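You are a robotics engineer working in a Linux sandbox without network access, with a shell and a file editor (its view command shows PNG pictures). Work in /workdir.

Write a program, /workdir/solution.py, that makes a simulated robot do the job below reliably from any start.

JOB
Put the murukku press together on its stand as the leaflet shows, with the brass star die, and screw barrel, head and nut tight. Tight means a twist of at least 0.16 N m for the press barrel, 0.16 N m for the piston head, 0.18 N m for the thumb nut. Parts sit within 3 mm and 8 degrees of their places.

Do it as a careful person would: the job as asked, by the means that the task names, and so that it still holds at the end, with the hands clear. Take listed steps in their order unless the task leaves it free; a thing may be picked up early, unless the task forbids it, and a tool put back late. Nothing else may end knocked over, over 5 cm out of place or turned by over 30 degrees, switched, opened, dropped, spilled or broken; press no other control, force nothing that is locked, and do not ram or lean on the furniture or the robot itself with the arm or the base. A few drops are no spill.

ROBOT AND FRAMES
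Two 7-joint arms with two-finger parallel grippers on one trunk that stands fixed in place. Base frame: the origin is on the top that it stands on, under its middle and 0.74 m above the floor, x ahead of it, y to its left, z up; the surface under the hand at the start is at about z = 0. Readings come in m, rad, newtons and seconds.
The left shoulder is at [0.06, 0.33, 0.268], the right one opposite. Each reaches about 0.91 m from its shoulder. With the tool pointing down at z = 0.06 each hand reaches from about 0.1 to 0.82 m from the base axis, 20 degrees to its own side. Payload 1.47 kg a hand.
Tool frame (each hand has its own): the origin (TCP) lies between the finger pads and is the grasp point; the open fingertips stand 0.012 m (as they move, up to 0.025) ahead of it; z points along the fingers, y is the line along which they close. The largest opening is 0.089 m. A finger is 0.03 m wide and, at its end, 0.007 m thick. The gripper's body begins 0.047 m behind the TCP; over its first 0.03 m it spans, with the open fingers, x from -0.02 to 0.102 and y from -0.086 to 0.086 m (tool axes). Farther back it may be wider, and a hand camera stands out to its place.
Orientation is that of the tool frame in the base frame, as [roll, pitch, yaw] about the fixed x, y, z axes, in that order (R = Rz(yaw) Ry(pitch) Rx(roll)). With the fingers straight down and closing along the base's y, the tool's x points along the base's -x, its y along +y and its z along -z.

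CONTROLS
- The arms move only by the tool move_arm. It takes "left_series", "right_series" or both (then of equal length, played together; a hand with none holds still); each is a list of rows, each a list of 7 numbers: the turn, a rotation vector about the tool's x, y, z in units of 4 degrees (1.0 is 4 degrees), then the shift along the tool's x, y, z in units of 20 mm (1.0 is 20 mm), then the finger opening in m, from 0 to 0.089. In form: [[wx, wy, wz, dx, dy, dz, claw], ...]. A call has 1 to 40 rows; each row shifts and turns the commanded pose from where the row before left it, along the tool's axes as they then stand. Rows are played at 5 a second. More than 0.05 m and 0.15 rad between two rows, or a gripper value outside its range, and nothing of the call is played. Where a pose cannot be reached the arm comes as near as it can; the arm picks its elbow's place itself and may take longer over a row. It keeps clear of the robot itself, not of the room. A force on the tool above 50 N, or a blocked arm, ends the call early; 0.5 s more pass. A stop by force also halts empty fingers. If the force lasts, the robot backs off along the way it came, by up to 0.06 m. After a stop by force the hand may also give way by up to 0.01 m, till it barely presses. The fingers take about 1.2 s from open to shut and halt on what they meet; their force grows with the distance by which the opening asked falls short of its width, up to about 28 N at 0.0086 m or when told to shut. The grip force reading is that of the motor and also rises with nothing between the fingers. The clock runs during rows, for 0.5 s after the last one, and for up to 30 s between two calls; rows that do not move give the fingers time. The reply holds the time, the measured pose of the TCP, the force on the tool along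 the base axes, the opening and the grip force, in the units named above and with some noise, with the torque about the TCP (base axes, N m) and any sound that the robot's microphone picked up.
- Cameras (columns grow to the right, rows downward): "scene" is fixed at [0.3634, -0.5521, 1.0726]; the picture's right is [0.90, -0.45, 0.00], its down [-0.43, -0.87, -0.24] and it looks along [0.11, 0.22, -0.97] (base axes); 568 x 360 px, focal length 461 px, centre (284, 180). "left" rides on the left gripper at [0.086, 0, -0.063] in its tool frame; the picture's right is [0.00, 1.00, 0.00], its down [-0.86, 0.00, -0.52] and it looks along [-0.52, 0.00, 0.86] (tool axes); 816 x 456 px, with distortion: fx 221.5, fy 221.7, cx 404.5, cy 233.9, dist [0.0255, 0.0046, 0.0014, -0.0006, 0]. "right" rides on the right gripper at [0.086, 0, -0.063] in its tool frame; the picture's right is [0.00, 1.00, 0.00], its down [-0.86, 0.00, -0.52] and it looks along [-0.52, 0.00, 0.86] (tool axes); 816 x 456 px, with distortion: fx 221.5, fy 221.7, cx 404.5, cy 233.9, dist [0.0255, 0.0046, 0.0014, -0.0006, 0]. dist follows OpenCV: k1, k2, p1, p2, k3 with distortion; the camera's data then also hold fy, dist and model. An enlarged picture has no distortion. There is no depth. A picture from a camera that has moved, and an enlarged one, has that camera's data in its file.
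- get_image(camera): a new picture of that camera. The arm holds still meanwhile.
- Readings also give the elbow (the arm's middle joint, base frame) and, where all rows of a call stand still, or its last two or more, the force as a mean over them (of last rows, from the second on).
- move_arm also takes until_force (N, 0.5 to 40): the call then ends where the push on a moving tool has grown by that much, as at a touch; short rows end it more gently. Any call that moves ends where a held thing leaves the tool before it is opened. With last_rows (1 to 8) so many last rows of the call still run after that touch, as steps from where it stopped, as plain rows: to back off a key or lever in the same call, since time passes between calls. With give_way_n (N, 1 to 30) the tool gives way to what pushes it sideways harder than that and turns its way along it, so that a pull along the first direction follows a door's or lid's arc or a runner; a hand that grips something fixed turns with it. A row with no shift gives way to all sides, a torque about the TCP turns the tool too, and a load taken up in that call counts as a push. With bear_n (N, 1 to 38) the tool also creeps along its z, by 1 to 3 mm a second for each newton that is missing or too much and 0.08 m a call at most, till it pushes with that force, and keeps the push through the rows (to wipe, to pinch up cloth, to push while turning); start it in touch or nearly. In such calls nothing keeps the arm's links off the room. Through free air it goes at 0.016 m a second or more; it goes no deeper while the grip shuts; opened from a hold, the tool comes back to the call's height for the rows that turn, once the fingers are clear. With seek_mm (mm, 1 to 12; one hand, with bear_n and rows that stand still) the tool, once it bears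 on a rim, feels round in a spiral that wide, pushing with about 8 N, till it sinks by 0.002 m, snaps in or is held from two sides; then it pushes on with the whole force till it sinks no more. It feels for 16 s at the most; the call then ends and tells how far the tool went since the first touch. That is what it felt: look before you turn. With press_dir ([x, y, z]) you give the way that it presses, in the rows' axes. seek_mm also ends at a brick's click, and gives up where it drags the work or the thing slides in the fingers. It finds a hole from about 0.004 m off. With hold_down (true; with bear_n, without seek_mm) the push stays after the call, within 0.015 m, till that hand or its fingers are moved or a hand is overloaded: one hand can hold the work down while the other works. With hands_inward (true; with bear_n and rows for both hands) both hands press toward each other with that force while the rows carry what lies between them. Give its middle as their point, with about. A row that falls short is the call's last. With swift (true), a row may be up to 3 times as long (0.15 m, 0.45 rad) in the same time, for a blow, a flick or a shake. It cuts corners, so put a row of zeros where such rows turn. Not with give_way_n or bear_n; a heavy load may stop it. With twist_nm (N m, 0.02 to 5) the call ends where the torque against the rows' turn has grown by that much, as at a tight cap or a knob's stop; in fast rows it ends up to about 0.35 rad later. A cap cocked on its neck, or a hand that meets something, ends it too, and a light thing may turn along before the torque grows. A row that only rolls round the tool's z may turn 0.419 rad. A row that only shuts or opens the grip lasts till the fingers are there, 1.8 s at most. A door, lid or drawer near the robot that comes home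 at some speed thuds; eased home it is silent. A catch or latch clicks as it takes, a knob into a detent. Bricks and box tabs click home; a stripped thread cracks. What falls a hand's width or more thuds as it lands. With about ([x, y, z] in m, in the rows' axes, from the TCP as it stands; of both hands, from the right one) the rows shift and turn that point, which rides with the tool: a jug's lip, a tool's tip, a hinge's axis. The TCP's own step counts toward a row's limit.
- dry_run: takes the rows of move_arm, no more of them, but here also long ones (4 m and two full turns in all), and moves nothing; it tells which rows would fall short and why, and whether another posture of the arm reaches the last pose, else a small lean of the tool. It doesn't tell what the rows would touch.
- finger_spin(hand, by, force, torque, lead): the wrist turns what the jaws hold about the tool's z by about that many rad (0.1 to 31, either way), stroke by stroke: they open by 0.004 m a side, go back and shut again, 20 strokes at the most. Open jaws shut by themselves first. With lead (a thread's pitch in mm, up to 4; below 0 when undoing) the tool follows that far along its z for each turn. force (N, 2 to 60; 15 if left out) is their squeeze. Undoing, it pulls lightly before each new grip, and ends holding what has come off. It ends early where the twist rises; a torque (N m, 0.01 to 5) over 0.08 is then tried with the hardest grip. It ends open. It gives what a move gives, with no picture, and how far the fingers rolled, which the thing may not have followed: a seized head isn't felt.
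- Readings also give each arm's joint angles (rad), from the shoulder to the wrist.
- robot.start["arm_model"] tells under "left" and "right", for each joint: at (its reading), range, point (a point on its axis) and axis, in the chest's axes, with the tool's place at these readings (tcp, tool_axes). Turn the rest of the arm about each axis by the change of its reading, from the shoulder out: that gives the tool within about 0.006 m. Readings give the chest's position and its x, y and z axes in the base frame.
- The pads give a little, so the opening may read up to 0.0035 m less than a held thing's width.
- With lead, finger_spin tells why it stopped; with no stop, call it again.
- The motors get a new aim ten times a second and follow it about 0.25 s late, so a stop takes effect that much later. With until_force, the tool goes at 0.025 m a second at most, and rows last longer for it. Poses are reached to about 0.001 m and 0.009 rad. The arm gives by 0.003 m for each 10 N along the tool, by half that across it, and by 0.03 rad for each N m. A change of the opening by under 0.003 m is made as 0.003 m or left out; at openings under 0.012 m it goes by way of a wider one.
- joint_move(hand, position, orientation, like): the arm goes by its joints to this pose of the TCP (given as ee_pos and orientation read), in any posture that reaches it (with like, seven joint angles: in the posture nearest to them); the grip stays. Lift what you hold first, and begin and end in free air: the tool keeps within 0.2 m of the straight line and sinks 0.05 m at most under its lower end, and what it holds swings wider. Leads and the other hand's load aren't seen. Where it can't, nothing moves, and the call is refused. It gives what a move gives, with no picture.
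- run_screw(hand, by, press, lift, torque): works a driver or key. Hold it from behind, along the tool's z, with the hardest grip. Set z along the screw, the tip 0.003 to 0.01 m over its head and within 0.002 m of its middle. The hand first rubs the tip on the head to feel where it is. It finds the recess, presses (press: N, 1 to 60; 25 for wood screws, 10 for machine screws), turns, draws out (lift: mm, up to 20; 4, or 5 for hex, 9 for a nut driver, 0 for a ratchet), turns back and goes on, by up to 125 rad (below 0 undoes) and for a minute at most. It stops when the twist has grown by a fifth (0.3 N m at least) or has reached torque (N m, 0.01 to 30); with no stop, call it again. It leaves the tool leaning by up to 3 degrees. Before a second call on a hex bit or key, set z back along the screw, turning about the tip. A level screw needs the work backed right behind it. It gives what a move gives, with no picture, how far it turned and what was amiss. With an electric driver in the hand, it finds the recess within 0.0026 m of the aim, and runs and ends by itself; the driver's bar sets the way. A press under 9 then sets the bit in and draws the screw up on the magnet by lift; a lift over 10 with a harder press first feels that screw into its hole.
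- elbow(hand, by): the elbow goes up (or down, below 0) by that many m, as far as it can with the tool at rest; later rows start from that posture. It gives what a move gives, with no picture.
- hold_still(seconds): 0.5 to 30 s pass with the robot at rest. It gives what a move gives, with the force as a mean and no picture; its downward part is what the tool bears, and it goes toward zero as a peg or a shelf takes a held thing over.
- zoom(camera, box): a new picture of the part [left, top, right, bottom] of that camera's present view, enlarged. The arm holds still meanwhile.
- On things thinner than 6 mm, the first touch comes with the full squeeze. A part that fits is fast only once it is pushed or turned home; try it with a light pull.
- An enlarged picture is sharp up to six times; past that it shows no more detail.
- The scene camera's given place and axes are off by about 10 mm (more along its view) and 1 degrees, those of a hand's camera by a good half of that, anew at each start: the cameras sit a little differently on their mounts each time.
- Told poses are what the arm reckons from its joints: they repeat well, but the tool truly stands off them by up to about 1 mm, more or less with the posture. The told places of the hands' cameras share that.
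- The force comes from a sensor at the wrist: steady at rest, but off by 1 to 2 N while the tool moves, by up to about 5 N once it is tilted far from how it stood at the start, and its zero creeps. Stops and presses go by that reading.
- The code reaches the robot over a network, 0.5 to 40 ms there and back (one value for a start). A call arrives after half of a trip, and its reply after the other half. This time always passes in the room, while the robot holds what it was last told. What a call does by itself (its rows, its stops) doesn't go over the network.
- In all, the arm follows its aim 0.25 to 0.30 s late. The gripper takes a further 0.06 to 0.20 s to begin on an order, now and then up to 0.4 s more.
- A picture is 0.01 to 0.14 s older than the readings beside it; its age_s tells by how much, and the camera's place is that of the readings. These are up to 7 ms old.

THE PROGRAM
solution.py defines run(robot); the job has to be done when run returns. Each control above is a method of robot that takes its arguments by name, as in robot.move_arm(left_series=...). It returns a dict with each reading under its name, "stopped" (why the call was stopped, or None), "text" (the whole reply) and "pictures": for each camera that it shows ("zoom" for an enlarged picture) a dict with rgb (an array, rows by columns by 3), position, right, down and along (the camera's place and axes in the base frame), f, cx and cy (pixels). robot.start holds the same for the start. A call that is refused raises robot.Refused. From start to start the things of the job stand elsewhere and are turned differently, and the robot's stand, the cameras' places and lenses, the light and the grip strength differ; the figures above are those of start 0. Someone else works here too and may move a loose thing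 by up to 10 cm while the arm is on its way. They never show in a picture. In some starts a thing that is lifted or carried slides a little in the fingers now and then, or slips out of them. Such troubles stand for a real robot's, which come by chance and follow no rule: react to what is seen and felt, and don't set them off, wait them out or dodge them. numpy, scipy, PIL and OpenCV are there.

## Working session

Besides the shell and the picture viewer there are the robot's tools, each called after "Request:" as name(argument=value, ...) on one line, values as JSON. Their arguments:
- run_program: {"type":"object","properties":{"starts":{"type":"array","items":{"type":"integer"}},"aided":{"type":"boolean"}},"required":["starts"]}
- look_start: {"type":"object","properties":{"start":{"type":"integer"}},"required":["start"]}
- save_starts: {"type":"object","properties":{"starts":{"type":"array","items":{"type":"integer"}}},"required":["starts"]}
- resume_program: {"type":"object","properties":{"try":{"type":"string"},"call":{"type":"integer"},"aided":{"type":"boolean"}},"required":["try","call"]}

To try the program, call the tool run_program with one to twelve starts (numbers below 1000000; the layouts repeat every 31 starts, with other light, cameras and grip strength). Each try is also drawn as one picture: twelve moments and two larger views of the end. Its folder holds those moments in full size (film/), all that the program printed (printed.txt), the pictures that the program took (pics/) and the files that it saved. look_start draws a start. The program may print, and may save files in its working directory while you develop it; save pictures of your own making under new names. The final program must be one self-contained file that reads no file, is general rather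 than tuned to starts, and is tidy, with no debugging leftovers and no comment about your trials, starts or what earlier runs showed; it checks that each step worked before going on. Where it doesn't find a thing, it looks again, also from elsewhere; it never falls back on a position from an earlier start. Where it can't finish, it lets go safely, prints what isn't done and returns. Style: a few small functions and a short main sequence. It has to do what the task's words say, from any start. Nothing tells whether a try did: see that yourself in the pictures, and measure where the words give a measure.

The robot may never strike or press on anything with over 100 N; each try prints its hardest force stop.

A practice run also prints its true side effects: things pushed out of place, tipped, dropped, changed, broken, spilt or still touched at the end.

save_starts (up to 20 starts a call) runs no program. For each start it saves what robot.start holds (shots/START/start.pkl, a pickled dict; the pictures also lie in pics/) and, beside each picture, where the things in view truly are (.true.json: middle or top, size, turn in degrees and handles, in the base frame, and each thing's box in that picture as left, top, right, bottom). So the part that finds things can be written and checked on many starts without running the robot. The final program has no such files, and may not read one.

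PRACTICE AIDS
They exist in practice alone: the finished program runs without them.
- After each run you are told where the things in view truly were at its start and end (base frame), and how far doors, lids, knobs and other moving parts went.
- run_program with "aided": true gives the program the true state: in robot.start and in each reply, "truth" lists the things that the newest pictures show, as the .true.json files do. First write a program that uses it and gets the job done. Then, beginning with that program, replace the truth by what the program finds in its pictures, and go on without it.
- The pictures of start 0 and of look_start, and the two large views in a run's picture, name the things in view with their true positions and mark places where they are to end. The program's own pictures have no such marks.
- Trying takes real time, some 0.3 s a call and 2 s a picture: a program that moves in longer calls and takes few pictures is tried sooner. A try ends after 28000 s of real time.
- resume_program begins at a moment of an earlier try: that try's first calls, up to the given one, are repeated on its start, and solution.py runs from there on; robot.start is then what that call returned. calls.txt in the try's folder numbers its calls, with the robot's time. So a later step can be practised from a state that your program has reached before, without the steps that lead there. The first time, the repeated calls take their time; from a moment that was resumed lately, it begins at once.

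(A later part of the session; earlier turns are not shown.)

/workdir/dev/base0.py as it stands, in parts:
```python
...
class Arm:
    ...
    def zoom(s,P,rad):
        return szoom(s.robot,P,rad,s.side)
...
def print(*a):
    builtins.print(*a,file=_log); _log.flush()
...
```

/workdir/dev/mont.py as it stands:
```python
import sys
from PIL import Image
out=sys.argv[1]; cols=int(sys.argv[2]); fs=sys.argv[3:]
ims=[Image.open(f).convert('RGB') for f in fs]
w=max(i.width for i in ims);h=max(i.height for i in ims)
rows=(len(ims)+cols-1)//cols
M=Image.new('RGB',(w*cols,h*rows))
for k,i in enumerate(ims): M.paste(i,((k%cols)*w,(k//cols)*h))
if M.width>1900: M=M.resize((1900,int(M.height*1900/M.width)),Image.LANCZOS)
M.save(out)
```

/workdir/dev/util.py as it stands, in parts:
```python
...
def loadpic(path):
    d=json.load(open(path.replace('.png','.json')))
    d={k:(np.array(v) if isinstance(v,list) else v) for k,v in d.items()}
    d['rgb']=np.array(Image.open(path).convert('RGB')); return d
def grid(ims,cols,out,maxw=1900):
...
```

View /workdir/dev/b.png

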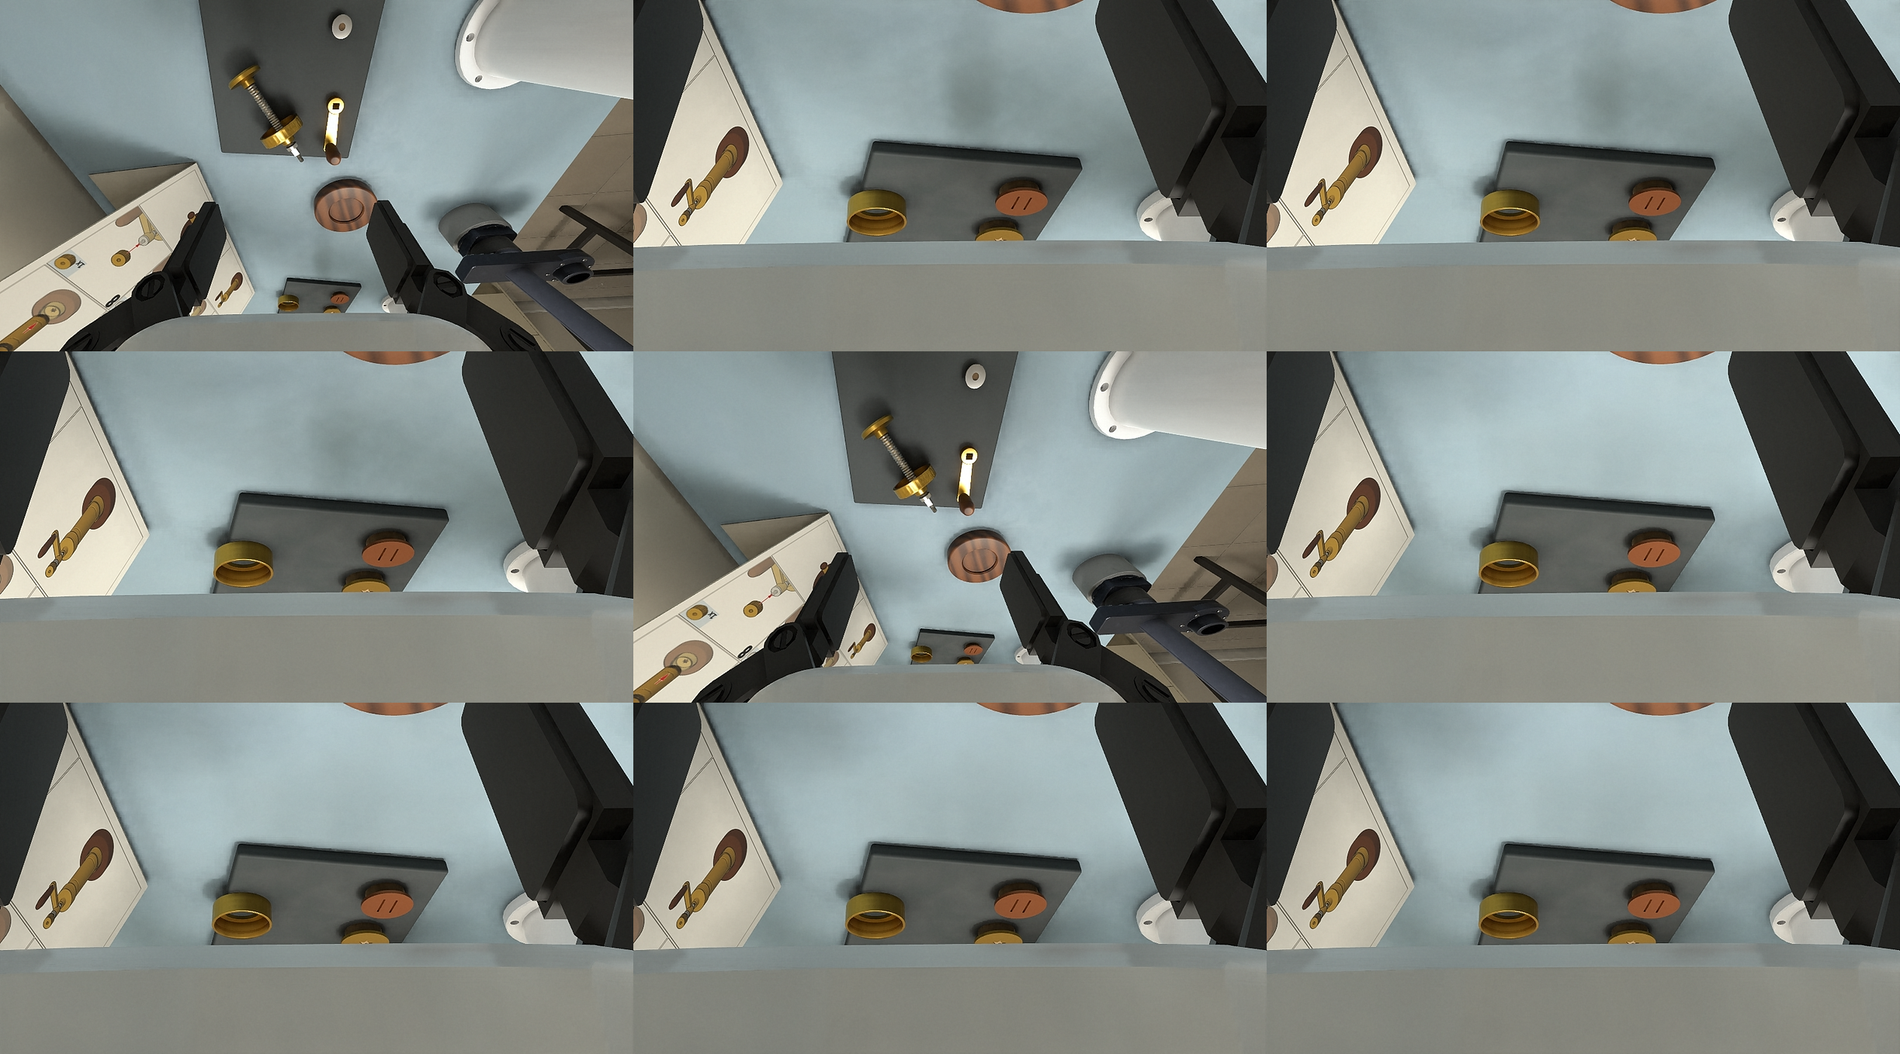

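```bash
mkdir -p /workdir/dev/src; cd /workdir/dev/src; cat > a_geom.py <<'E'
"""Puts the murukku press together: ring, star die, barrel, piston head, crank, washer, thumb nut."""
import itertools
import math

import cv2
import numpy as np
from scipy import ndimage
from scipy.spatial import cKDTree
from scipy.spatial.transform import Rotation

MM = 0.001
X, Y, Z = np.eye(3)
DOWN = np.diag([-1.0, 1.0, -1.0])


class Trouble(Exception):
    """A step did not work out."""


# ---------------------------------------------------------------- geometry

def unit(v):
    return np.asarray(v, float) / np.linalg.norm(v)


def turn(vector):
    return cv2.Rodrigues(np.asarray(vector, float))[0]


def turn_vector(matrix):
    return Rotation.from_matrix(matrix).as_rotvec()


def swing(a, b):
    """The shortest turn that takes the direction a to b."""
    axis = np.cross(a, b)
    if np.linalg.norm(axis) < 1e-9:
        return np.eye(3) if np.dot(a, b) > 0 else turn(math.pi * unit(np.cross(a, [0.6, 0.48, 0.64])))
    return turn(unit(axis) * math.atan2(np.linalg.norm(axis), np.dot(a, b)))


def level(angle):
    return np.array([math.cos(angle), math.sin(angle), 0.0])


def bearing(v):
    return math.atan2(v[1], v[0])


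def wrap(angle, period=2 * math.pi):
    return (angle + period / 2) % period - period / 2


def pose(place=(0, 0, 0), axes=np.eye(3)):
    result = np.eye(4)
    result[:3, :3], result[:3, 3] = axes, place
    return result


def inverse(frame):
    return pose(-frame[:3, :3].T @ frame[:3, 3], frame[:3, :3].T)


def apply(frame, points):
    return np.asarray(points) @ frame[:3, :3].T + frame[:3, 3]


def shifted(frame, shift):
    return pose(frame[:3, 3] + shift, frame[:3, :3])


def from_above(place, yaw):
    """A tool pose with the fingers straight down; at yaw 0 they close along y."""
    return pose(place, turn(yaw * Z) @ DOWN)


def tilt_of(frame):
    return math.degrees(math.acos(np.clip(frame[2, 2], -1, 1)))


def gap(a, b):
    return float(np.linalg.norm(a[:3, 3] - b[:3, 3]))


def box(x, y, z):
    return np.array(list(itertools.product(x, y, z)), float)


def lathe(*profile, x=0.0):
    """The corners of a convex body of revolution; the profile is (radius, height) in mm."""
    angles = np.linspace(0, 2 * math.pi, 48, endpoint=False)
    return MM * np.vstack([np.c_[x + r * np.cos(angles), r * np.sin(angles), np.full(48, z)] for r, z in profile])


def in_polygon(points, polygon):
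    """How far points lie inside a convex polygon whose corners run counter-clockwise."""
    edges = np.roll(polygon, -1, 0) - polygon
    inward = np.c_[-edges[:, 1], edges[:, 0]] / (np.linalg.norm(edges, axis=1)[:, None] + 1e-12)
    return (points @ inward.T - (polygon * inward).sum(1)).min(1)


def hull_order(points):
    return cv2.convexHull(points.astype(np.float32), returnPoints=False)[:, 0]


def ramp(value, low, high):
    return np.clip((value - low) / (high - low), 0, 1)

E
cat > b_parts.py <<'E'

# ---------------------------------------------------------------- the things

class Thing:
    """Convex pieces, each with its colour, round an upright z axis that starts at the foot."""

    def __init__(self, name, pieces, hole=()):
        self.name, self.pieces, self.hole = name, pieces, hole
        self.corners = np.vstack([points for _, points in pieces])
        self.pose = None


def make_things():
    things = [
        Thing("stand", [("wood", lathe((58, 0), (58, 18), (57, 20.8), (54.5, 22)))]),
        Thing("ring", [("brass", lathe((29, 0), (29, 16)))], [lathe((18, 0)), lathe((18, 3)), lathe((25.5, 16))]),
        Thing("die", [("brass", lathe((24.5, 0), (24.5, 2.4)))]),
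        Thing("barrel", [("brass", lathe((24.5, 0), (25, 8), (25, 87), (24.5, 95)))]),
        Thing("head", [("brass", lathe((22, 0), (22, 6))), ("brass", lathe((8, 6), (8, 14))),
                       ("steel", lathe((6, 14), (6, 103))), ("brass", lathe((29, 72), (29, 86))),
                       ("brass", lathe((11, 86), (11, 98))), ("steel", lathe((9, 103), (9, 108))),
                       ("steel", lathe((5, 108), (5, 118))), ("steel", lathe((3, 118), (3, 131)))]),
        Thing("crank", [("brass", lathe((10.5, 0), (10.5, 10))), ("brass", MM * box((0, 68), (-6, 6), (0, 4))),
                        ("wood", lathe((6, 4), (9, 25), (9, 36), (5, 46), x=63))]),
        Thing("washer", [("steel", lathe((11, 0), (11, 3)))]),
        Thing("nut", [("brass", lathe((8, 0), (8, 5))), ("brass", lathe((14, 5), (14, 14)))]),
    ]
    return {thing.name: thing for thing in things}

E
cat > c_view.py <<'E'

# ---------------------------------------------------------------- pictures

class Eye:
    """A camera's mounting error, to be learnt from its pictures."""

    def __init__(self):
        self.error = np.eye(4)


class View:
    """An undistorted picture with its camera, sorted by colours."""

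    def __init__(self, picture, eye, hiding=()):
        axes = Rotation.from_matrix(np.c_[picture["right"], picture["down"], picture["along"]]).as_matrix()
        self.told, self.eye = pose(picture["position"], axes), eye
        self.f, self.middle = picture["f"], np.array([picture["cx"], picture["cy"]]) - 0.5
        rgb = np.ascontiguousarray(picture["rgb"])
        self.seen = np.ones(rgb.shape[:2], np.uint8)
        if "dist" in picture:
            lens = np.array([[self.f, 0, self.middle[0]], [0, picture["fy"], self.middle[1]], [0, 0, 1]])
            plain = np.array([[self.f, 0, self.middle[0]], [0, self.f, self.middle[1]], [0, 0, 1]])
            rgb, white = (cv2.undistort(image, lens, np.array(picture["dist"]), None, plain)
                          for image in (rgb, 255 * self.seen))
            self.seen = (white == 255).astype(np.uint8)
        self.rgb, self.maps = rgb, {}
        for corners in hiding:
            self.paint(self.seen, corners, 0)

    @property
    def camera(self):
        return self.told @ self.eye.error

    def project(self, points):
        local = apply(inverse(self.camera), points)
        depth = np.maximum(local[..., 2], 0.004)
        return self.middle + self.f * local[..., :2] / depth[..., None], depth

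    def paint(self, image, corners, value):
        pixels = np.clip(self.project(corners)[0], -2e4, 2e4)
        cv2.fillConvexPoly(image, np.int32(np.round(pixels[hull_order(pixels)])), value)

    def colour(self, name):
        """For each pixel how much it looks like that stuff, from 0 to 1; NaN where the view is blocked."""
        if name not in self.maps:
            self.maps[name] = np.where(self.seen, likeness(self.rgb, name), np.nan).astype(np.float32)
        return self.maps[name]

    def sample(self, name, pixels):
        """The colour's likeness at these pixels; NaN outside the picture."""
        coordinates = np.moveaxis(pixels[..., ::-1], -1, 0)
        return ndimage.map_coordinates(self.colour(name), coordinates, order=1, cval=np.nan)


def likeness(rgb, name):
    smooth = cv2.GaussianBlur(rgb.astype(np.float32), (0, 0), 0.8)
    r, g, b = np.moveaxis(np.log(smooth + 6), -1, 0)
    yellow, red = 2 * g - r - b, r - g
    glare = ramp(smooth[..., :2].min(-1), 232, 248)
    if name == "brass":
        return np.maximum(ramp(g - b, 0.15, 0.55) * ramp(yellow, 0.05, 0.3), glare)
    if name == "wood":
        return ramp(red, 0.05, 0.3) * ramp(-yellow, -0.25, -0.05)
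    raise ValueError(name)

E
cat > d_fit.py <<'E'

# ---------------------------------------------------------------- fitting outlines to pictures

def trace(view, corners, spacing):
    """Points along the outline of a convex piece: in space, in the picture, their outward normals, the polygon."""
    pixels, depth = view.project(corners)
    order = hull_order(pixels)
    polygon, ahead = pixels[order], np.roll(order, -1)
    edges = pixels[ahead] - polygon
    lengths = np.linalg.norm(edges, axis=1) + 1e-9
    ends = np.cumsum(lengths)
    count = int(np.clip(ends[-1] * depth.mean() / view.f / spacing, 12, 150))
    along = (np.arange(count) + 0.5) * ends[-1] / count
    edge = np.searchsorted(ends, along)
    share = (1 - (ends[edge] - along) / lengths[edge])[:, None]
    points = corners[order[edge]] * (1 - share) + corners[ahead[edge]] * share
    normals = np.c_[edges[edge, 1], -edges[edge, 0]] / lengths[edge, None]
    return points, view.project(points)[0], normals, polygon


def outline(view, thing, frame, others=(), colours=("brass", "wood")):
    """The visible outline of a thing, piece by piece: colour, points, pixels, normals."""
    traced = [(colour, *trace(view, apply(frame, corners), 1.5 * MM)) for colour, corners in thing.pieces]
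    margin = 1.0 * MM * view.f / view.project(frame[:3, 3])[1]
    covers = [polygon for *_, polygon in traced] + list(others)
    result = []
    for index, (colour, points, pixels, normals, _) in enumerate(traced):
        if colour in colours:
            free = np.ones(len(points), bool)
            for other, polygon in enumerate(covers):
                if other != index:
                    free &= in_polygon(pixels, polygon) < -margin
            result.append((colour, points[free], pixels[free], normals[free]))
    rims = [trace(view, apply(frame, corners), 1.5 * MM) for corners in thing.hole]
    for points, pixels, normals, own in rims:
        free = np.ones(len(points), bool)
        for *_, polygon in rims:
            free &= (polygon is own) | (in_polygon(pixels, polygon) > 0)
        for polygon in others:
            free &= in_polygon(pixels, polygon) < -margin
        result.append((thing.pieces[0][0], points[free], pixels[free], -normals[free]))
    return [piece for piece in result if len(piece[1])]


def find_edges(view, colour, pixels, normals, reach):
    """Where along each normal the colour ends, in pixels, and how clearly; NaN where that is hidden."""
    step = max(0.6, reach / 8)
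    offsets = step * np.arange(-11, 12)
    profile = view.sample(colour, pixels[:, None] + offsets[:, None] * normals[:, None])
    hidden = np.isnan(profile[:, 8:15]).any(1)
    drop = np.nan_to_num(profile[:, :-1] - profile[:, 1:])
    where = (offsets[1:] + offsets[:-1]) / 2
    window = np.ones(5)
    strength = ndimage.convolve1d(drop, window, mode="constant")
    best = np.argmax(strength * np.exp(-0.5 * (where / (8 * step)) ** 2), 1)
    near = np.maximum(drop, 0) * (np.abs(np.arange(len(where)) - best[:, None]) <= 3)
    found = (near * where).sum(1) / (near.sum(1) + 1e-6)
    return found, np.where(hidden, np.nan, np.clip(strength[np.arange(len(best)), best], 0, 1))


def edge_terms(view, thing, frame, others, reach, colours):
    """Misses of the outline in m, their clearness, and their slopes for the thing's and the camera's motion."""
    camera, terms = view.camera, []
    for colour, points, pixels, normals in outline(view, thing, frame, others, colours):
        local = apply(inverse(camera), points)
        scale = np.maximum(local[:, 2], 0.004) / view.f
        miss, clear = find_edges(view, colour, pixels, normals, reach / scale.mean())
        slope = np.c_[normals, -(normals * (pixels - view.middle) / view.f).sum(1)]
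        world = slope @ camera[:3, :3].T
        terms.append(np.c_[miss * scale, clear, scale, world, np.cross(points - frame[:3, 3], world),
                           -slope, -np.cross(local, slope)])
    terms = np.vstack(terms) if terms else np.zeros((0, 15))
    return terms[~np.isnan(terms[:, 1])]


def silhouettes(view, things):
    polygons = []
    for thing in things:
        for _, corners in thing.pieces:
            pixels = view.project(apply(thing.pose, corners))[0]
            polygons.append(pixels[hull_order(pixels)])
    return polygons


def nudge(frame, step):
    return pose(frame[:3, 3] + step[:3], turn(step[3:]) @ frame[:3, :3])


LOOSE = np.array([0.02, 0.02, 0.02, 0.5, 0.5, 0.5])
LEVEL = np.array([0.02, 0.02, 0.02, 1e-5, 1e-5, 0.5])
RESTING = np.array([0.02, 0.02, 1e-6, 1e-5, 1e-5, 0.5])
COARSE_TO_FINE = MM * np.array([10, 10, 7, 5, 3, 2, 1.5, 1, 1])


def fit(thing, start, views, freedom=LOOSE, reaches=COARSE_TO_FINE, others=(), colours=("brass", "wood")):
    """The pose near start at which the thing's outline matches the pictures, and the share of it that does."""
    frame, covers = start, [silhouettes(view, others) for view in views]
    for reach in reaches:
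        terms = np.vstack([edge_terms(view, thing, frame, cover, reach, colours) for view, cover in zip(views, covers)])
        if len(terms) < 12:
            return frame, 0.0
        miss, clear, pixel, slopes = terms[:, 0], terms[:, 1], terms[:, 2], terms[:, 3:9]
        moved = np.r_[frame[:3, 3] - start[:3, 3], turn_vector(frame[:3, :3] @ start[:3, :3].T)]
        spread, step = np.maximum(reach / 3, pixel), np.zeros(6)
        for _ in range(3):
            weight = clear ** 2 / (spread ** 2 + (miss - slopes @ step) ** 2) / 10
            step = np.linalg.solve(slopes.T * weight @ slopes + np.diag(freedom ** -2.0),
                                   slopes.T @ (weight * miss) - moved / freedom ** 2)
        frame = nudge(frame, step)
    return frame, float(np.mean((clear > 0.35) & (np.abs(miss - slopes @ step) < 0.6 * MM + pixel)))

E
cd /workdir; cat >> dev/util.py <<'E'
import glob
def src(files='abcd'):
    g={}
    for f in sorted(glob.glob('/workdir/dev/src/*.py')):
        if os.path.basename(f)[0] in files: exec(compile(open(f).read(),f,'exec'),g)
    return g
def draw(g,view,thing,frame,im=None,col=(0,255,0)):
    if im is None: im=view.rgb.copy()
    for c,P,uv,n in g['outline'](view,thing,frame,colours=('brass','wood','steel')):
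        for u,v in uv:
            if abs(u)<5000 and abs(v)<5000: cv2.circle(im,(int(round(u)),int(round(v))),1,col,-1)
    return im
E
D=runs/010_start40; ls $D/pics/*zoom.png | tail -n +10 | wc -l; python3 dev/mont.py dev/b.png 5 $(ls $D/pics/*_zoom.png | tail -n 24)
```

```text
40
```

View /workdir/dev/b.png

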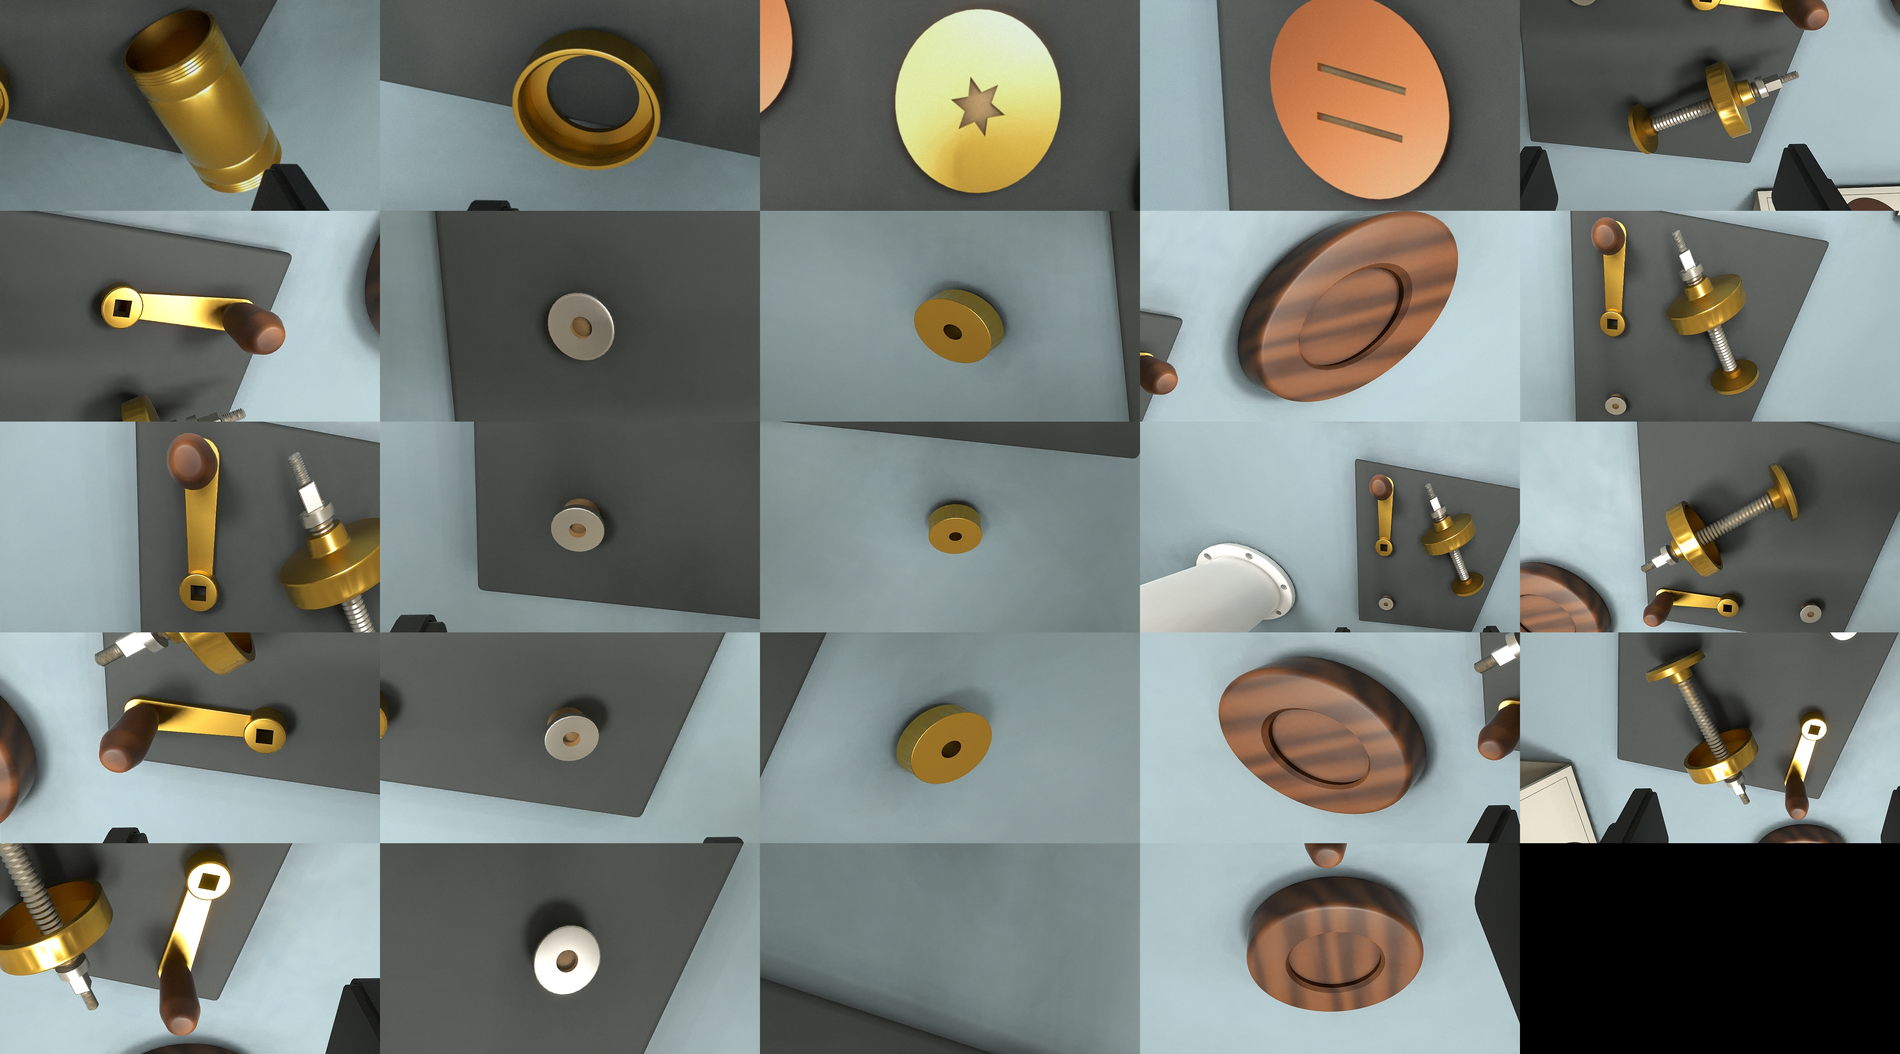

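```bash
cd /workdir; python3 - <<'E'
s=open('dev/src/d_fit.py').read()
a=s.index('def fit(thing')
s=s[:a]+'''def solve_step(terms, slopes, reach, prior, moved):
    """A robust least-squares step that shrinks the misses, held back by the prior's spreads."""
    miss, clear, pixel = terms[:, 0], terms[:, 1], terms[:, 2]
    spread, step = np.maximum(reach / 3, pixel), np.zeros(len(prior))
    for _ in range(3):
        weight = clear ** 2 / (spread ** 2 + (miss - slopes @ step) ** 2) / 10
        step = np.linalg.solve(slopes.T * weight @ slopes + np.diag(prior ** -2.0),
                               slopes.T @ (weight * miss) - moved / prior ** 2)
    return step, float(np.mean((clear > 0.35) & (np.abs(miss - slopes @ step) < 0.6 * MM + pixel)))


def change(start, frame):
    return np.r_[frame[:3, 3] - start[:3, 3], turn_vector(frame[:3, :3] @ start[:3, :3].T)]


def fit(thing, start, views, freedom=LOOSE, reaches=COARSE_TO_FINE, others=(), colours=("brass", "wood")):
    """The pose near start at which the thing's outline matches the pictures, and the share of it that does."""
    frame, match, covers = start, 0.0, [silhouettes(view, others) for view in views]
    for reach in reaches:
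        terms = np.vstack([edge_terms(view, thing, frame, cover, reach, colours) for view, cover in zip(views, covers)])
        if len(terms) < 12:
            return frame, 0.0
        step, match = solve_step(terms, terms[:, 3:9], reach, freedom, change(start, frame))
        frame = nudge(frame, step)
    return frame, match


def fit_mounting(eye, stand, views):
    """Learns a camera's mounting error, and the stand's place, from pictures of the stand from many sides."""
    start, match = stand.pose, 0.0
    prior = np.r_[RESTING, [0.008] * 3, [0.015] * 3]
    for reach in np.r_[0.02, 0.02, COARSE_TO_FINE]:
        terms = np.vstack([edge_terms(view, stand, stand.pose, (), reach, ("wood",)) for view in views])
        moved = np.r_[change(start, stand.pose), change(np.eye(4), eye.error)]
        step, match = solve_step(terms, terms[:, 3:], reach, prior, moved)
        stand.pose = nudge(stand.pose, step[:6])
        eye.error = eye.error @ pose(step[6:9], turn(step[9:]))
    return match

'''
open('dev/src/d_fit.py','w').write(s)
E
cat > dev/t1.py <<'E'
from util import *
g=src(); globals().update(g)
fs=sorted(glob.glob('/workdir/runs/010_start40/pics/*zoom.png'))[-20:]
eye=Eye(); V=[View(loadpic(f),eye) for f in fs]
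th=make_things(); st=th['stand']; st.pose=pose([.248,-.073,0])
sv=[V[4],V[14],V[19],V[10]]
print(fit_mounting(eye,st,sv),st.pose[:3,3],change(np.eye(4),eye.error))
nut=th['nut']; F,m=fit(nut,pose([.325,-.476,0]),[V[3],V[8],V[13]]); print('nut',F[:3,3],tilt_of(F),m); nut.pose=F
cr=th['crank']; F,m=fit(cr,pose([.272,-.267,.012],turn(np.radians(84)*Z)),V[1::5]); print('crank',F[:3,3],tilt_of(F),m); cr.pose=F
hd=th['head']; best=None
for a in np.radians([100,110,120,130]):
    ax=unit(level(a)+0.1*Z); F,m=fit(hd,pose(np.array([.352,-.26,.04])-ax*.0655,swing(Z,ax)),V[0::5]); print('head',F[:3,3],F[:3,2],m)
    if best is None or m>best[0]: best=(m,F)
hd.pose=best[1]
def rect(view,F,r0,r1,z0,z1,k=10,side=None):
    ax=F[:3,2]; d=unit(np.cross(ax,F[:3,3]+ax*(z0+z1)/2000-view.camera[:3,3])) if side is None else side
    zz,rr=np.meshgrid(np.arange(z0*k,z1*k)/k,np.arange(r0*k,r1*k)/k)
    uv=view.project(F[:3,3]+zz[...,None]*MM*ax+rr[...,None]*MM*d)[0].astype(np.float32)
    im=cv2.remap(view.rgb,uv[...,0],uv[...,1],cv2.INTER_CUBIC)
    for z in range(z0,z1):
        if z%5==0: im[:,(z-z0)*k]=im[:,(z-z0)*k]//2+np.uint8([0,127,0]); 
        if z%10==0: cv2.putText(im,str(z),((z-z0)*k,12),0,.45,(255,255,255))
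    for r in range(r0,r1):
        if r%5==0: im[(r-r0)*k]=im[(r-r0)*k]//2+np.uint8([0,127,0]); cv2.putText(im,str(r),(0,(r-r0)*k),0,.45,(255,255,255))
    return im
if __name__=='__main__':
  for v in V[0::5]: print(unit(hd.pose[:3,3]+hd.pose[:3,2]*.08-v.camera[:3,3])@hd.pose[:3,2])
  grid([rect(V[0],hd.pose,-33,33,-5,138,k=12),rect(V[15],hd.pose,-33,33,-5,138,k=12)],1,'/workdir/dev/a.png')
  grid([draw(g,V[i],t,t.pose) for i,t in[(4,st),(19,st),(1,cr),(11,cr),(3,nut),(10,hd)]],2,'/workdir/dev/b.png')
E
cd dev; python3 t1.py
```

```text
0.6806387225548902 [ 0.2464 -0.0711 -0.    ] [-0.0026  0.0016 -0.0124  0.0077  0.0052  0.0042]
nut [ 0.3257 -0.4772 -0.001 ] 1.628475762365269 0.983957219251337
crank [ 0.2718 -0.2682  0.0147] 7.868942612728031 0.5797598627787307
head [ 0.382  -0.3162  0.0316] [-0.4695  0.8745  0.1218] 0.6592356687898089
head [ 0.382  -0.3162  0.0316] [-0.4695  0.8744  0.122 ] 0.6603174603174603
head [ 0.3821 -0.3162  0.0316] [-0.4705  0.874   0.1219] 0.6661341853035144
head [ 0.3821 -0.3162  0.0316] [-0.4708  0.8738  0.1219] 0.6629392971246006
-0.14175951715130458
-0.3753642486330144
0.21925823862469643
0.38048878919972995
```

View /workdir/dev/a.png

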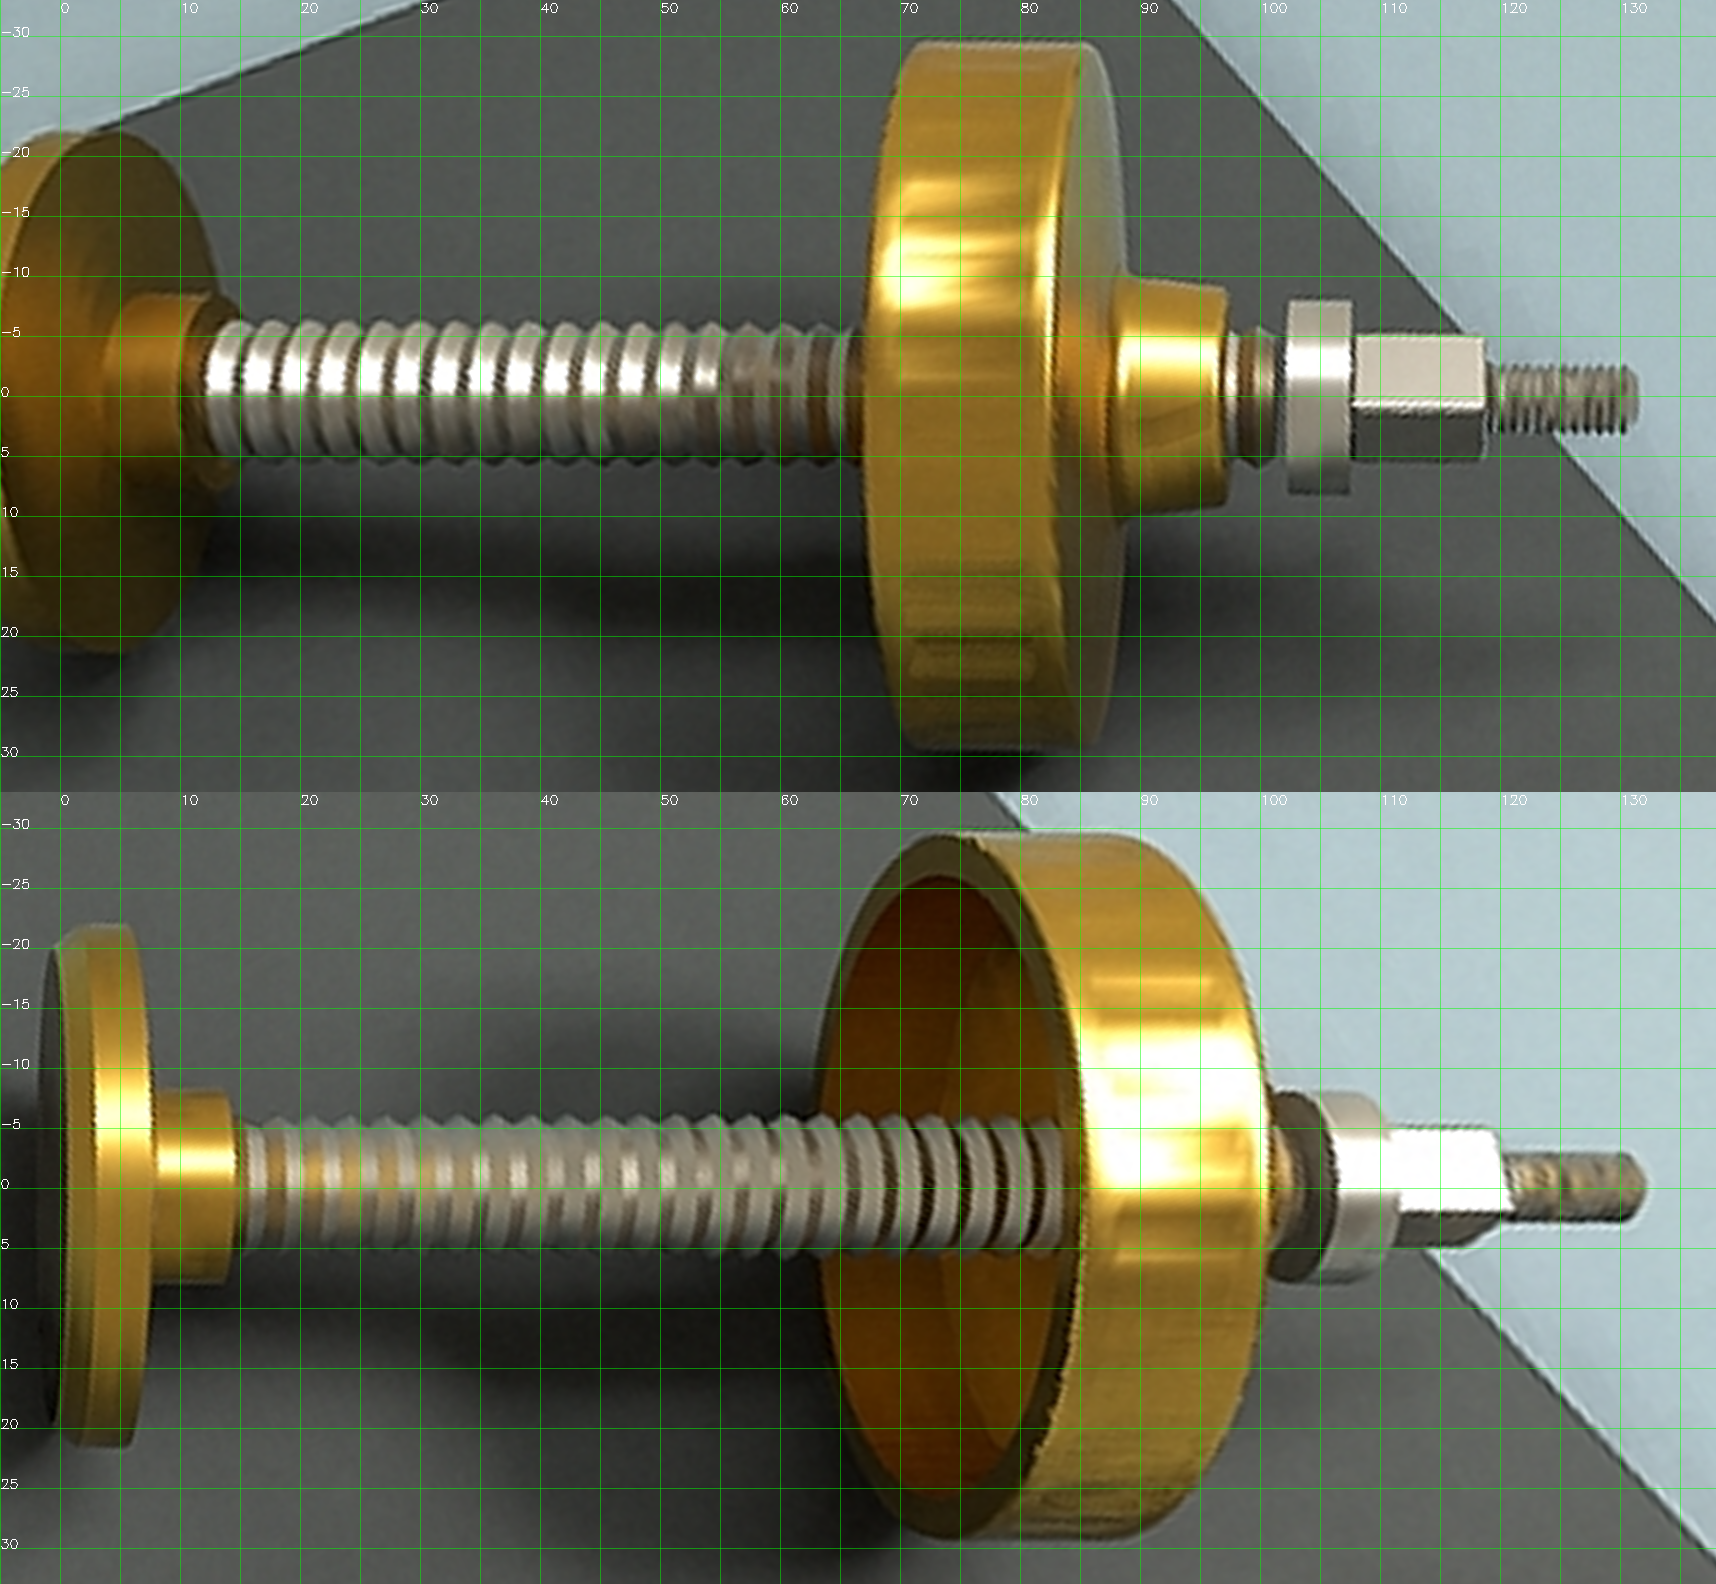

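View /workdir/dev/b.png

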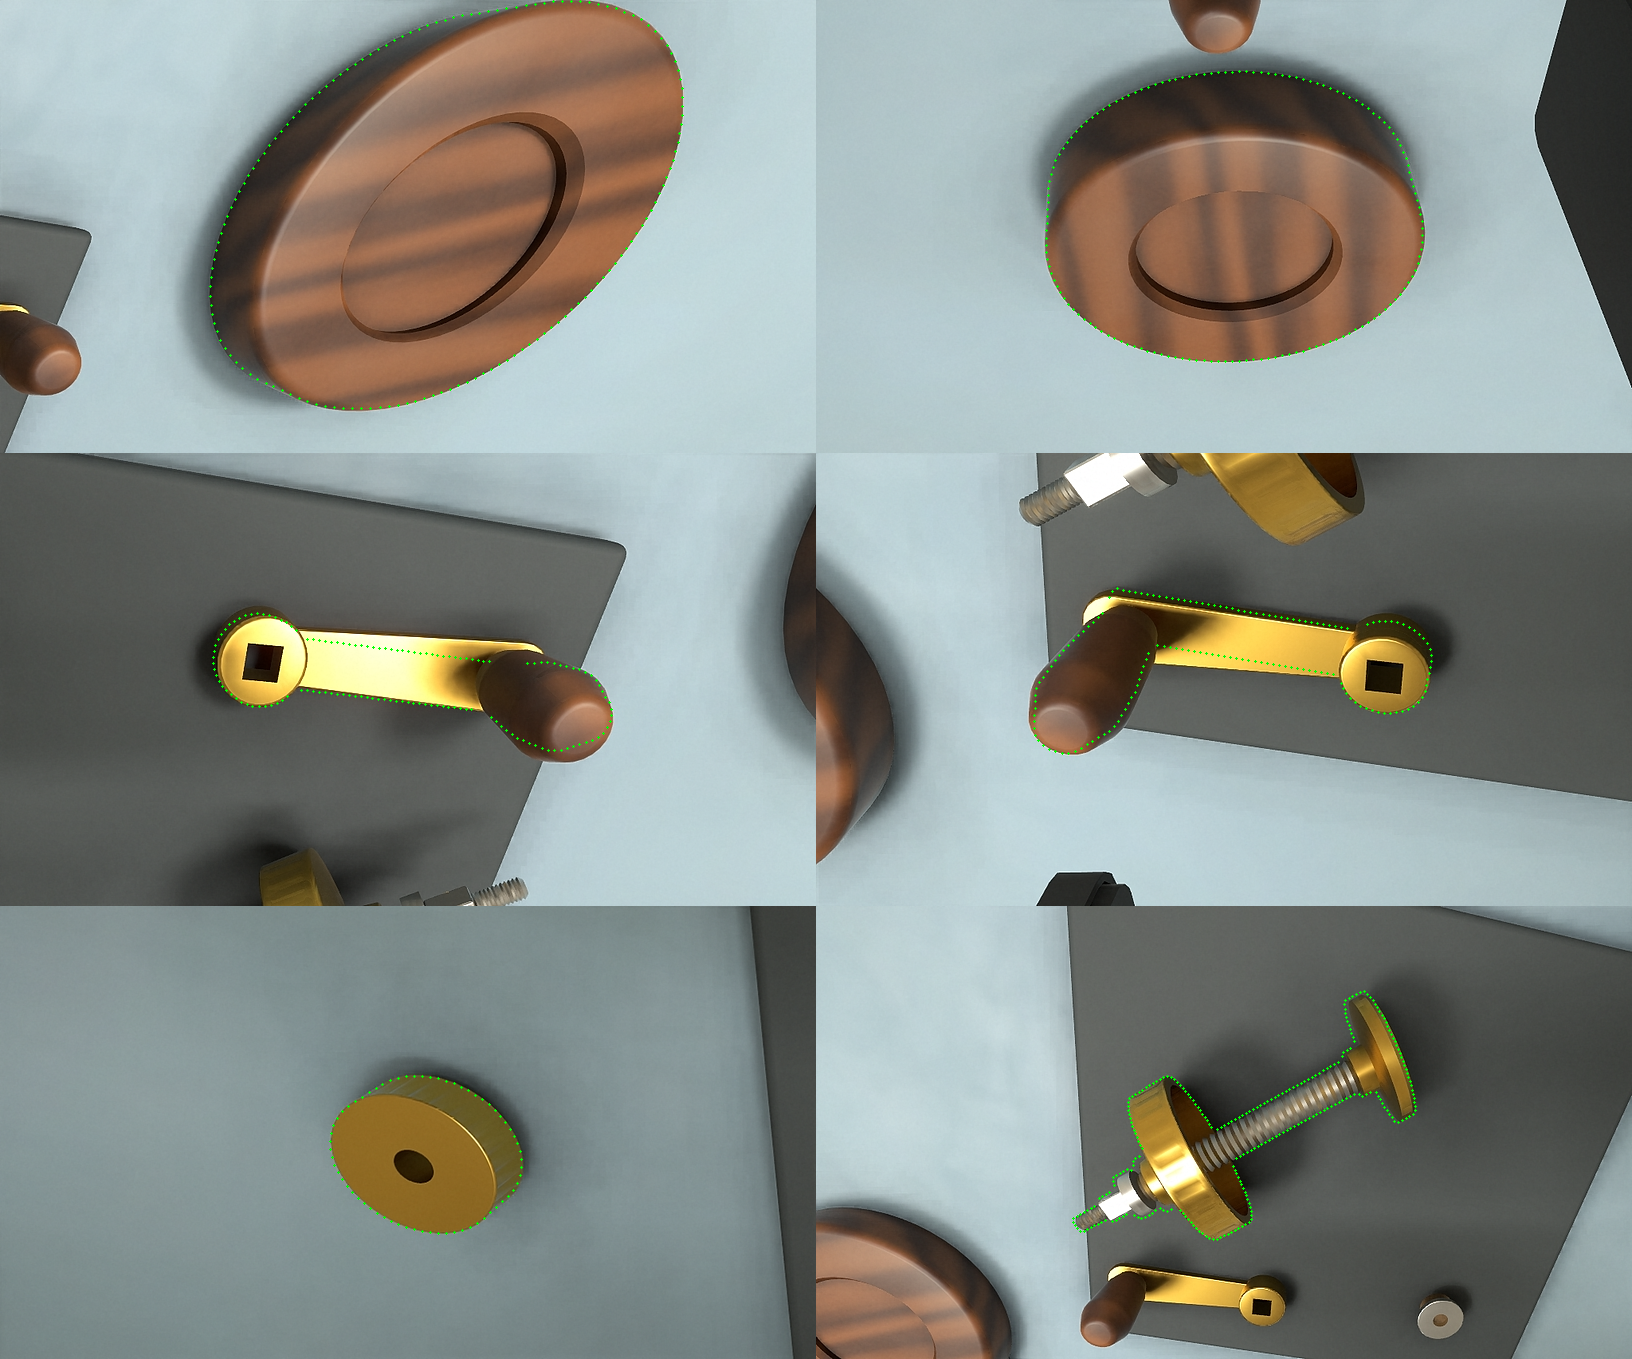

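```bash
cd /workdir/dev; cat > t2.py <<'E'
from util import *
from scipy.optimize import least_squares
g=src(); globals().update(g)
fs=sorted(glob.glob('/workdir/runs/010_start40/pics/*zoom.png'))[-20:]
eye=Eye(); V=[View(loadpic(f),eye) for f in fs]
def mk(n,p):
    if n=='stand': return Thing(n,[("wood", lathe((p[0], 16), (p[0], 22-p[1]), (p[0]-.3*p[1], 22-.3*p[1]), (p[0]-p[1], 22))),("shade",lathe((p[0]-1.5,0),(p[0]-1.5,16)))])
    if n=='nut': return Thing(n,[("brass", lathe((8, 0), (8, 5))), ("brass", lathe((p[0], p[1]), (p[0], 14)))])
    if n=='crank': return Thing(n,[("brass", lathe((p[0], 0), (p[0], p[1]))), ("brass", np.vstack([MM*box((0,),(-p[2],p[2]),(p[3],p[4])),lathe((p[2],p[3]),(p[2],p[4]),x=p[5])])),("wood", lathe((p[6], p[4]), (p[7], 20), (p[8], 32),(p[9],41), (p[10], 46), x=p[5]))])
    if n=='head': return Thing(n,[("brass", lathe((p[0]-2,0),(p[0], 2), (p[0], p[1]))), ("brass", lathe((8, 6), (8, 13))),("steel", lathe((6, 13), (6, 102))), ("brass", lathe((p[2], p[3]), (p[2], p[4]-1),(p[2]-1,p[4]))),("brass", lathe((10, 87), (9, 97))), ("steel", lathe((8, 102), (8, 107))),("steel", lathe((5, 107), (5, 118))), ("steel", lathe((3, 118), (3, 131)))])
ax=unit([-0.4695,0.8745,0.11])
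J={'stand':[[58,3],pose([.248,-.073,0]),[V[4],V[14],V[19],V[10]],RESTING],'nut':[[14,5],pose([.325,-.476,0]),[V[3],V[8],V[13]],RESTING],
 'crank':[[10.5,11,8,1,5,62,7,9,10,9,5],pose([.272,-.267,.012],turn(np.radians(84)*Z)),V[1::5],RESTING],'head':[[22,6,29,71,87],pose([.382,-.316,.033],swing(Z,ax)),V[0::5],LOOSE]}
for it,reach in enumerate(MM*np.array([10,10,7,5,3,3,2,2,2,1.5,1.5,1.5,1,1,1,1])):
    rows=[];T=[];off=6;N=6+sum(6+len(j[0]) for j in J.values()); prior=[.008]*3+[.015]*3
    for n,(p,F,vs,fr) in J.items():
        t=mk(n,p); prior+=list(fr)+[(1e-4 if it<4 else 1.)]*len(p)
        for v in vs:
            e=edge_terms(v,t,F,(),reach,('brass','wood'))
            # shape slopes by nearest outline point
            o=outline(v,t,F); px=np.vstack([x[2] for x in o]); nr=np.vstack([x[3] for x in o])
            keep=np.concatenate([~np.isnan(find_edges(v,c,uv,nn,reach/(np.maximum(apply(inverse(v.camera),P)[:,2],.004)/v.f).mean())[1]) for c,P,uv,nn in o]); px=px[keep]; nr=nr[keep]
            pid=np.concatenate([[i]*len(x[1]) for i,x in enumerate(o)])[keep]
            S=np.zeros((len(e),N)); S[:,:6]=e[:,9:]; S[:,off:off+6]=e[:,3:9]
            def sd(tt):
                D=np.array([in_polygon(px,trace(v,apply(F,c),.002)[3]) for _,c in tt.pieces]); return D.max(0)
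            d0=sd(t)
            for k in range(len(p)):
                q=list(p); q[k]+=.1; S[:,off+6+k]=(sd(mk(n,q))-d0)*e[:,2]/.1
            rows.append(S);T.append(e)
        off+=6+len(p)
    step,m=solve_step(np.vstack(T),np.vstack(rows),reach,np.array(prior),np.zeros(N))
    eye.error=eye.error@pose(step[:3],turn(step[3:6])); off=6
    for n,j in J.items():
        j[1]=nudge(j[1],step[off:off+6]); j[0]=np.array(j[0])+step[off+6:off+6+len(j[0])]; off+=6+len(j[0])
print(m,change(np.eye(4),eye.error))
for n,j in J.items(): print(n,np.round(j[0],2),j[1][:3,3],j[1][:3,2])
grid([draw(g,V[i],mk(n,J[n][0]),J[n][1]) for i,n in[(4,'stand'),(6,'crank'),(1,'crank'),(11,'crank')]],2,'/workdir/dev/b.png',1300)
E
python3 t2.py
```

```text
0.9152752009894867 [-0.0036  0.0021 -0.0132  0.0081  0.01   -0.0031]
stand [58.05  2.41] [ 0.2445 -0.0715 -0.    ] [0. 0. 1.]
nut [13.96  4.45] [ 0.3272 -0.4768 -0.    ] [ 0. -0.  1.]
crank [10.91 12.36  7.95  0.5   4.24 63.77  7.86  9.01 10.15  8.9   6.94] [ 0.2707 -0.2681  0.012 ] [-0.  0.  1.]
head [21.26  5.93 28.56 72.43 87.17] [ 0.3823 -0.3165  0.0339] [-0.4767  0.872   0.1113]
```

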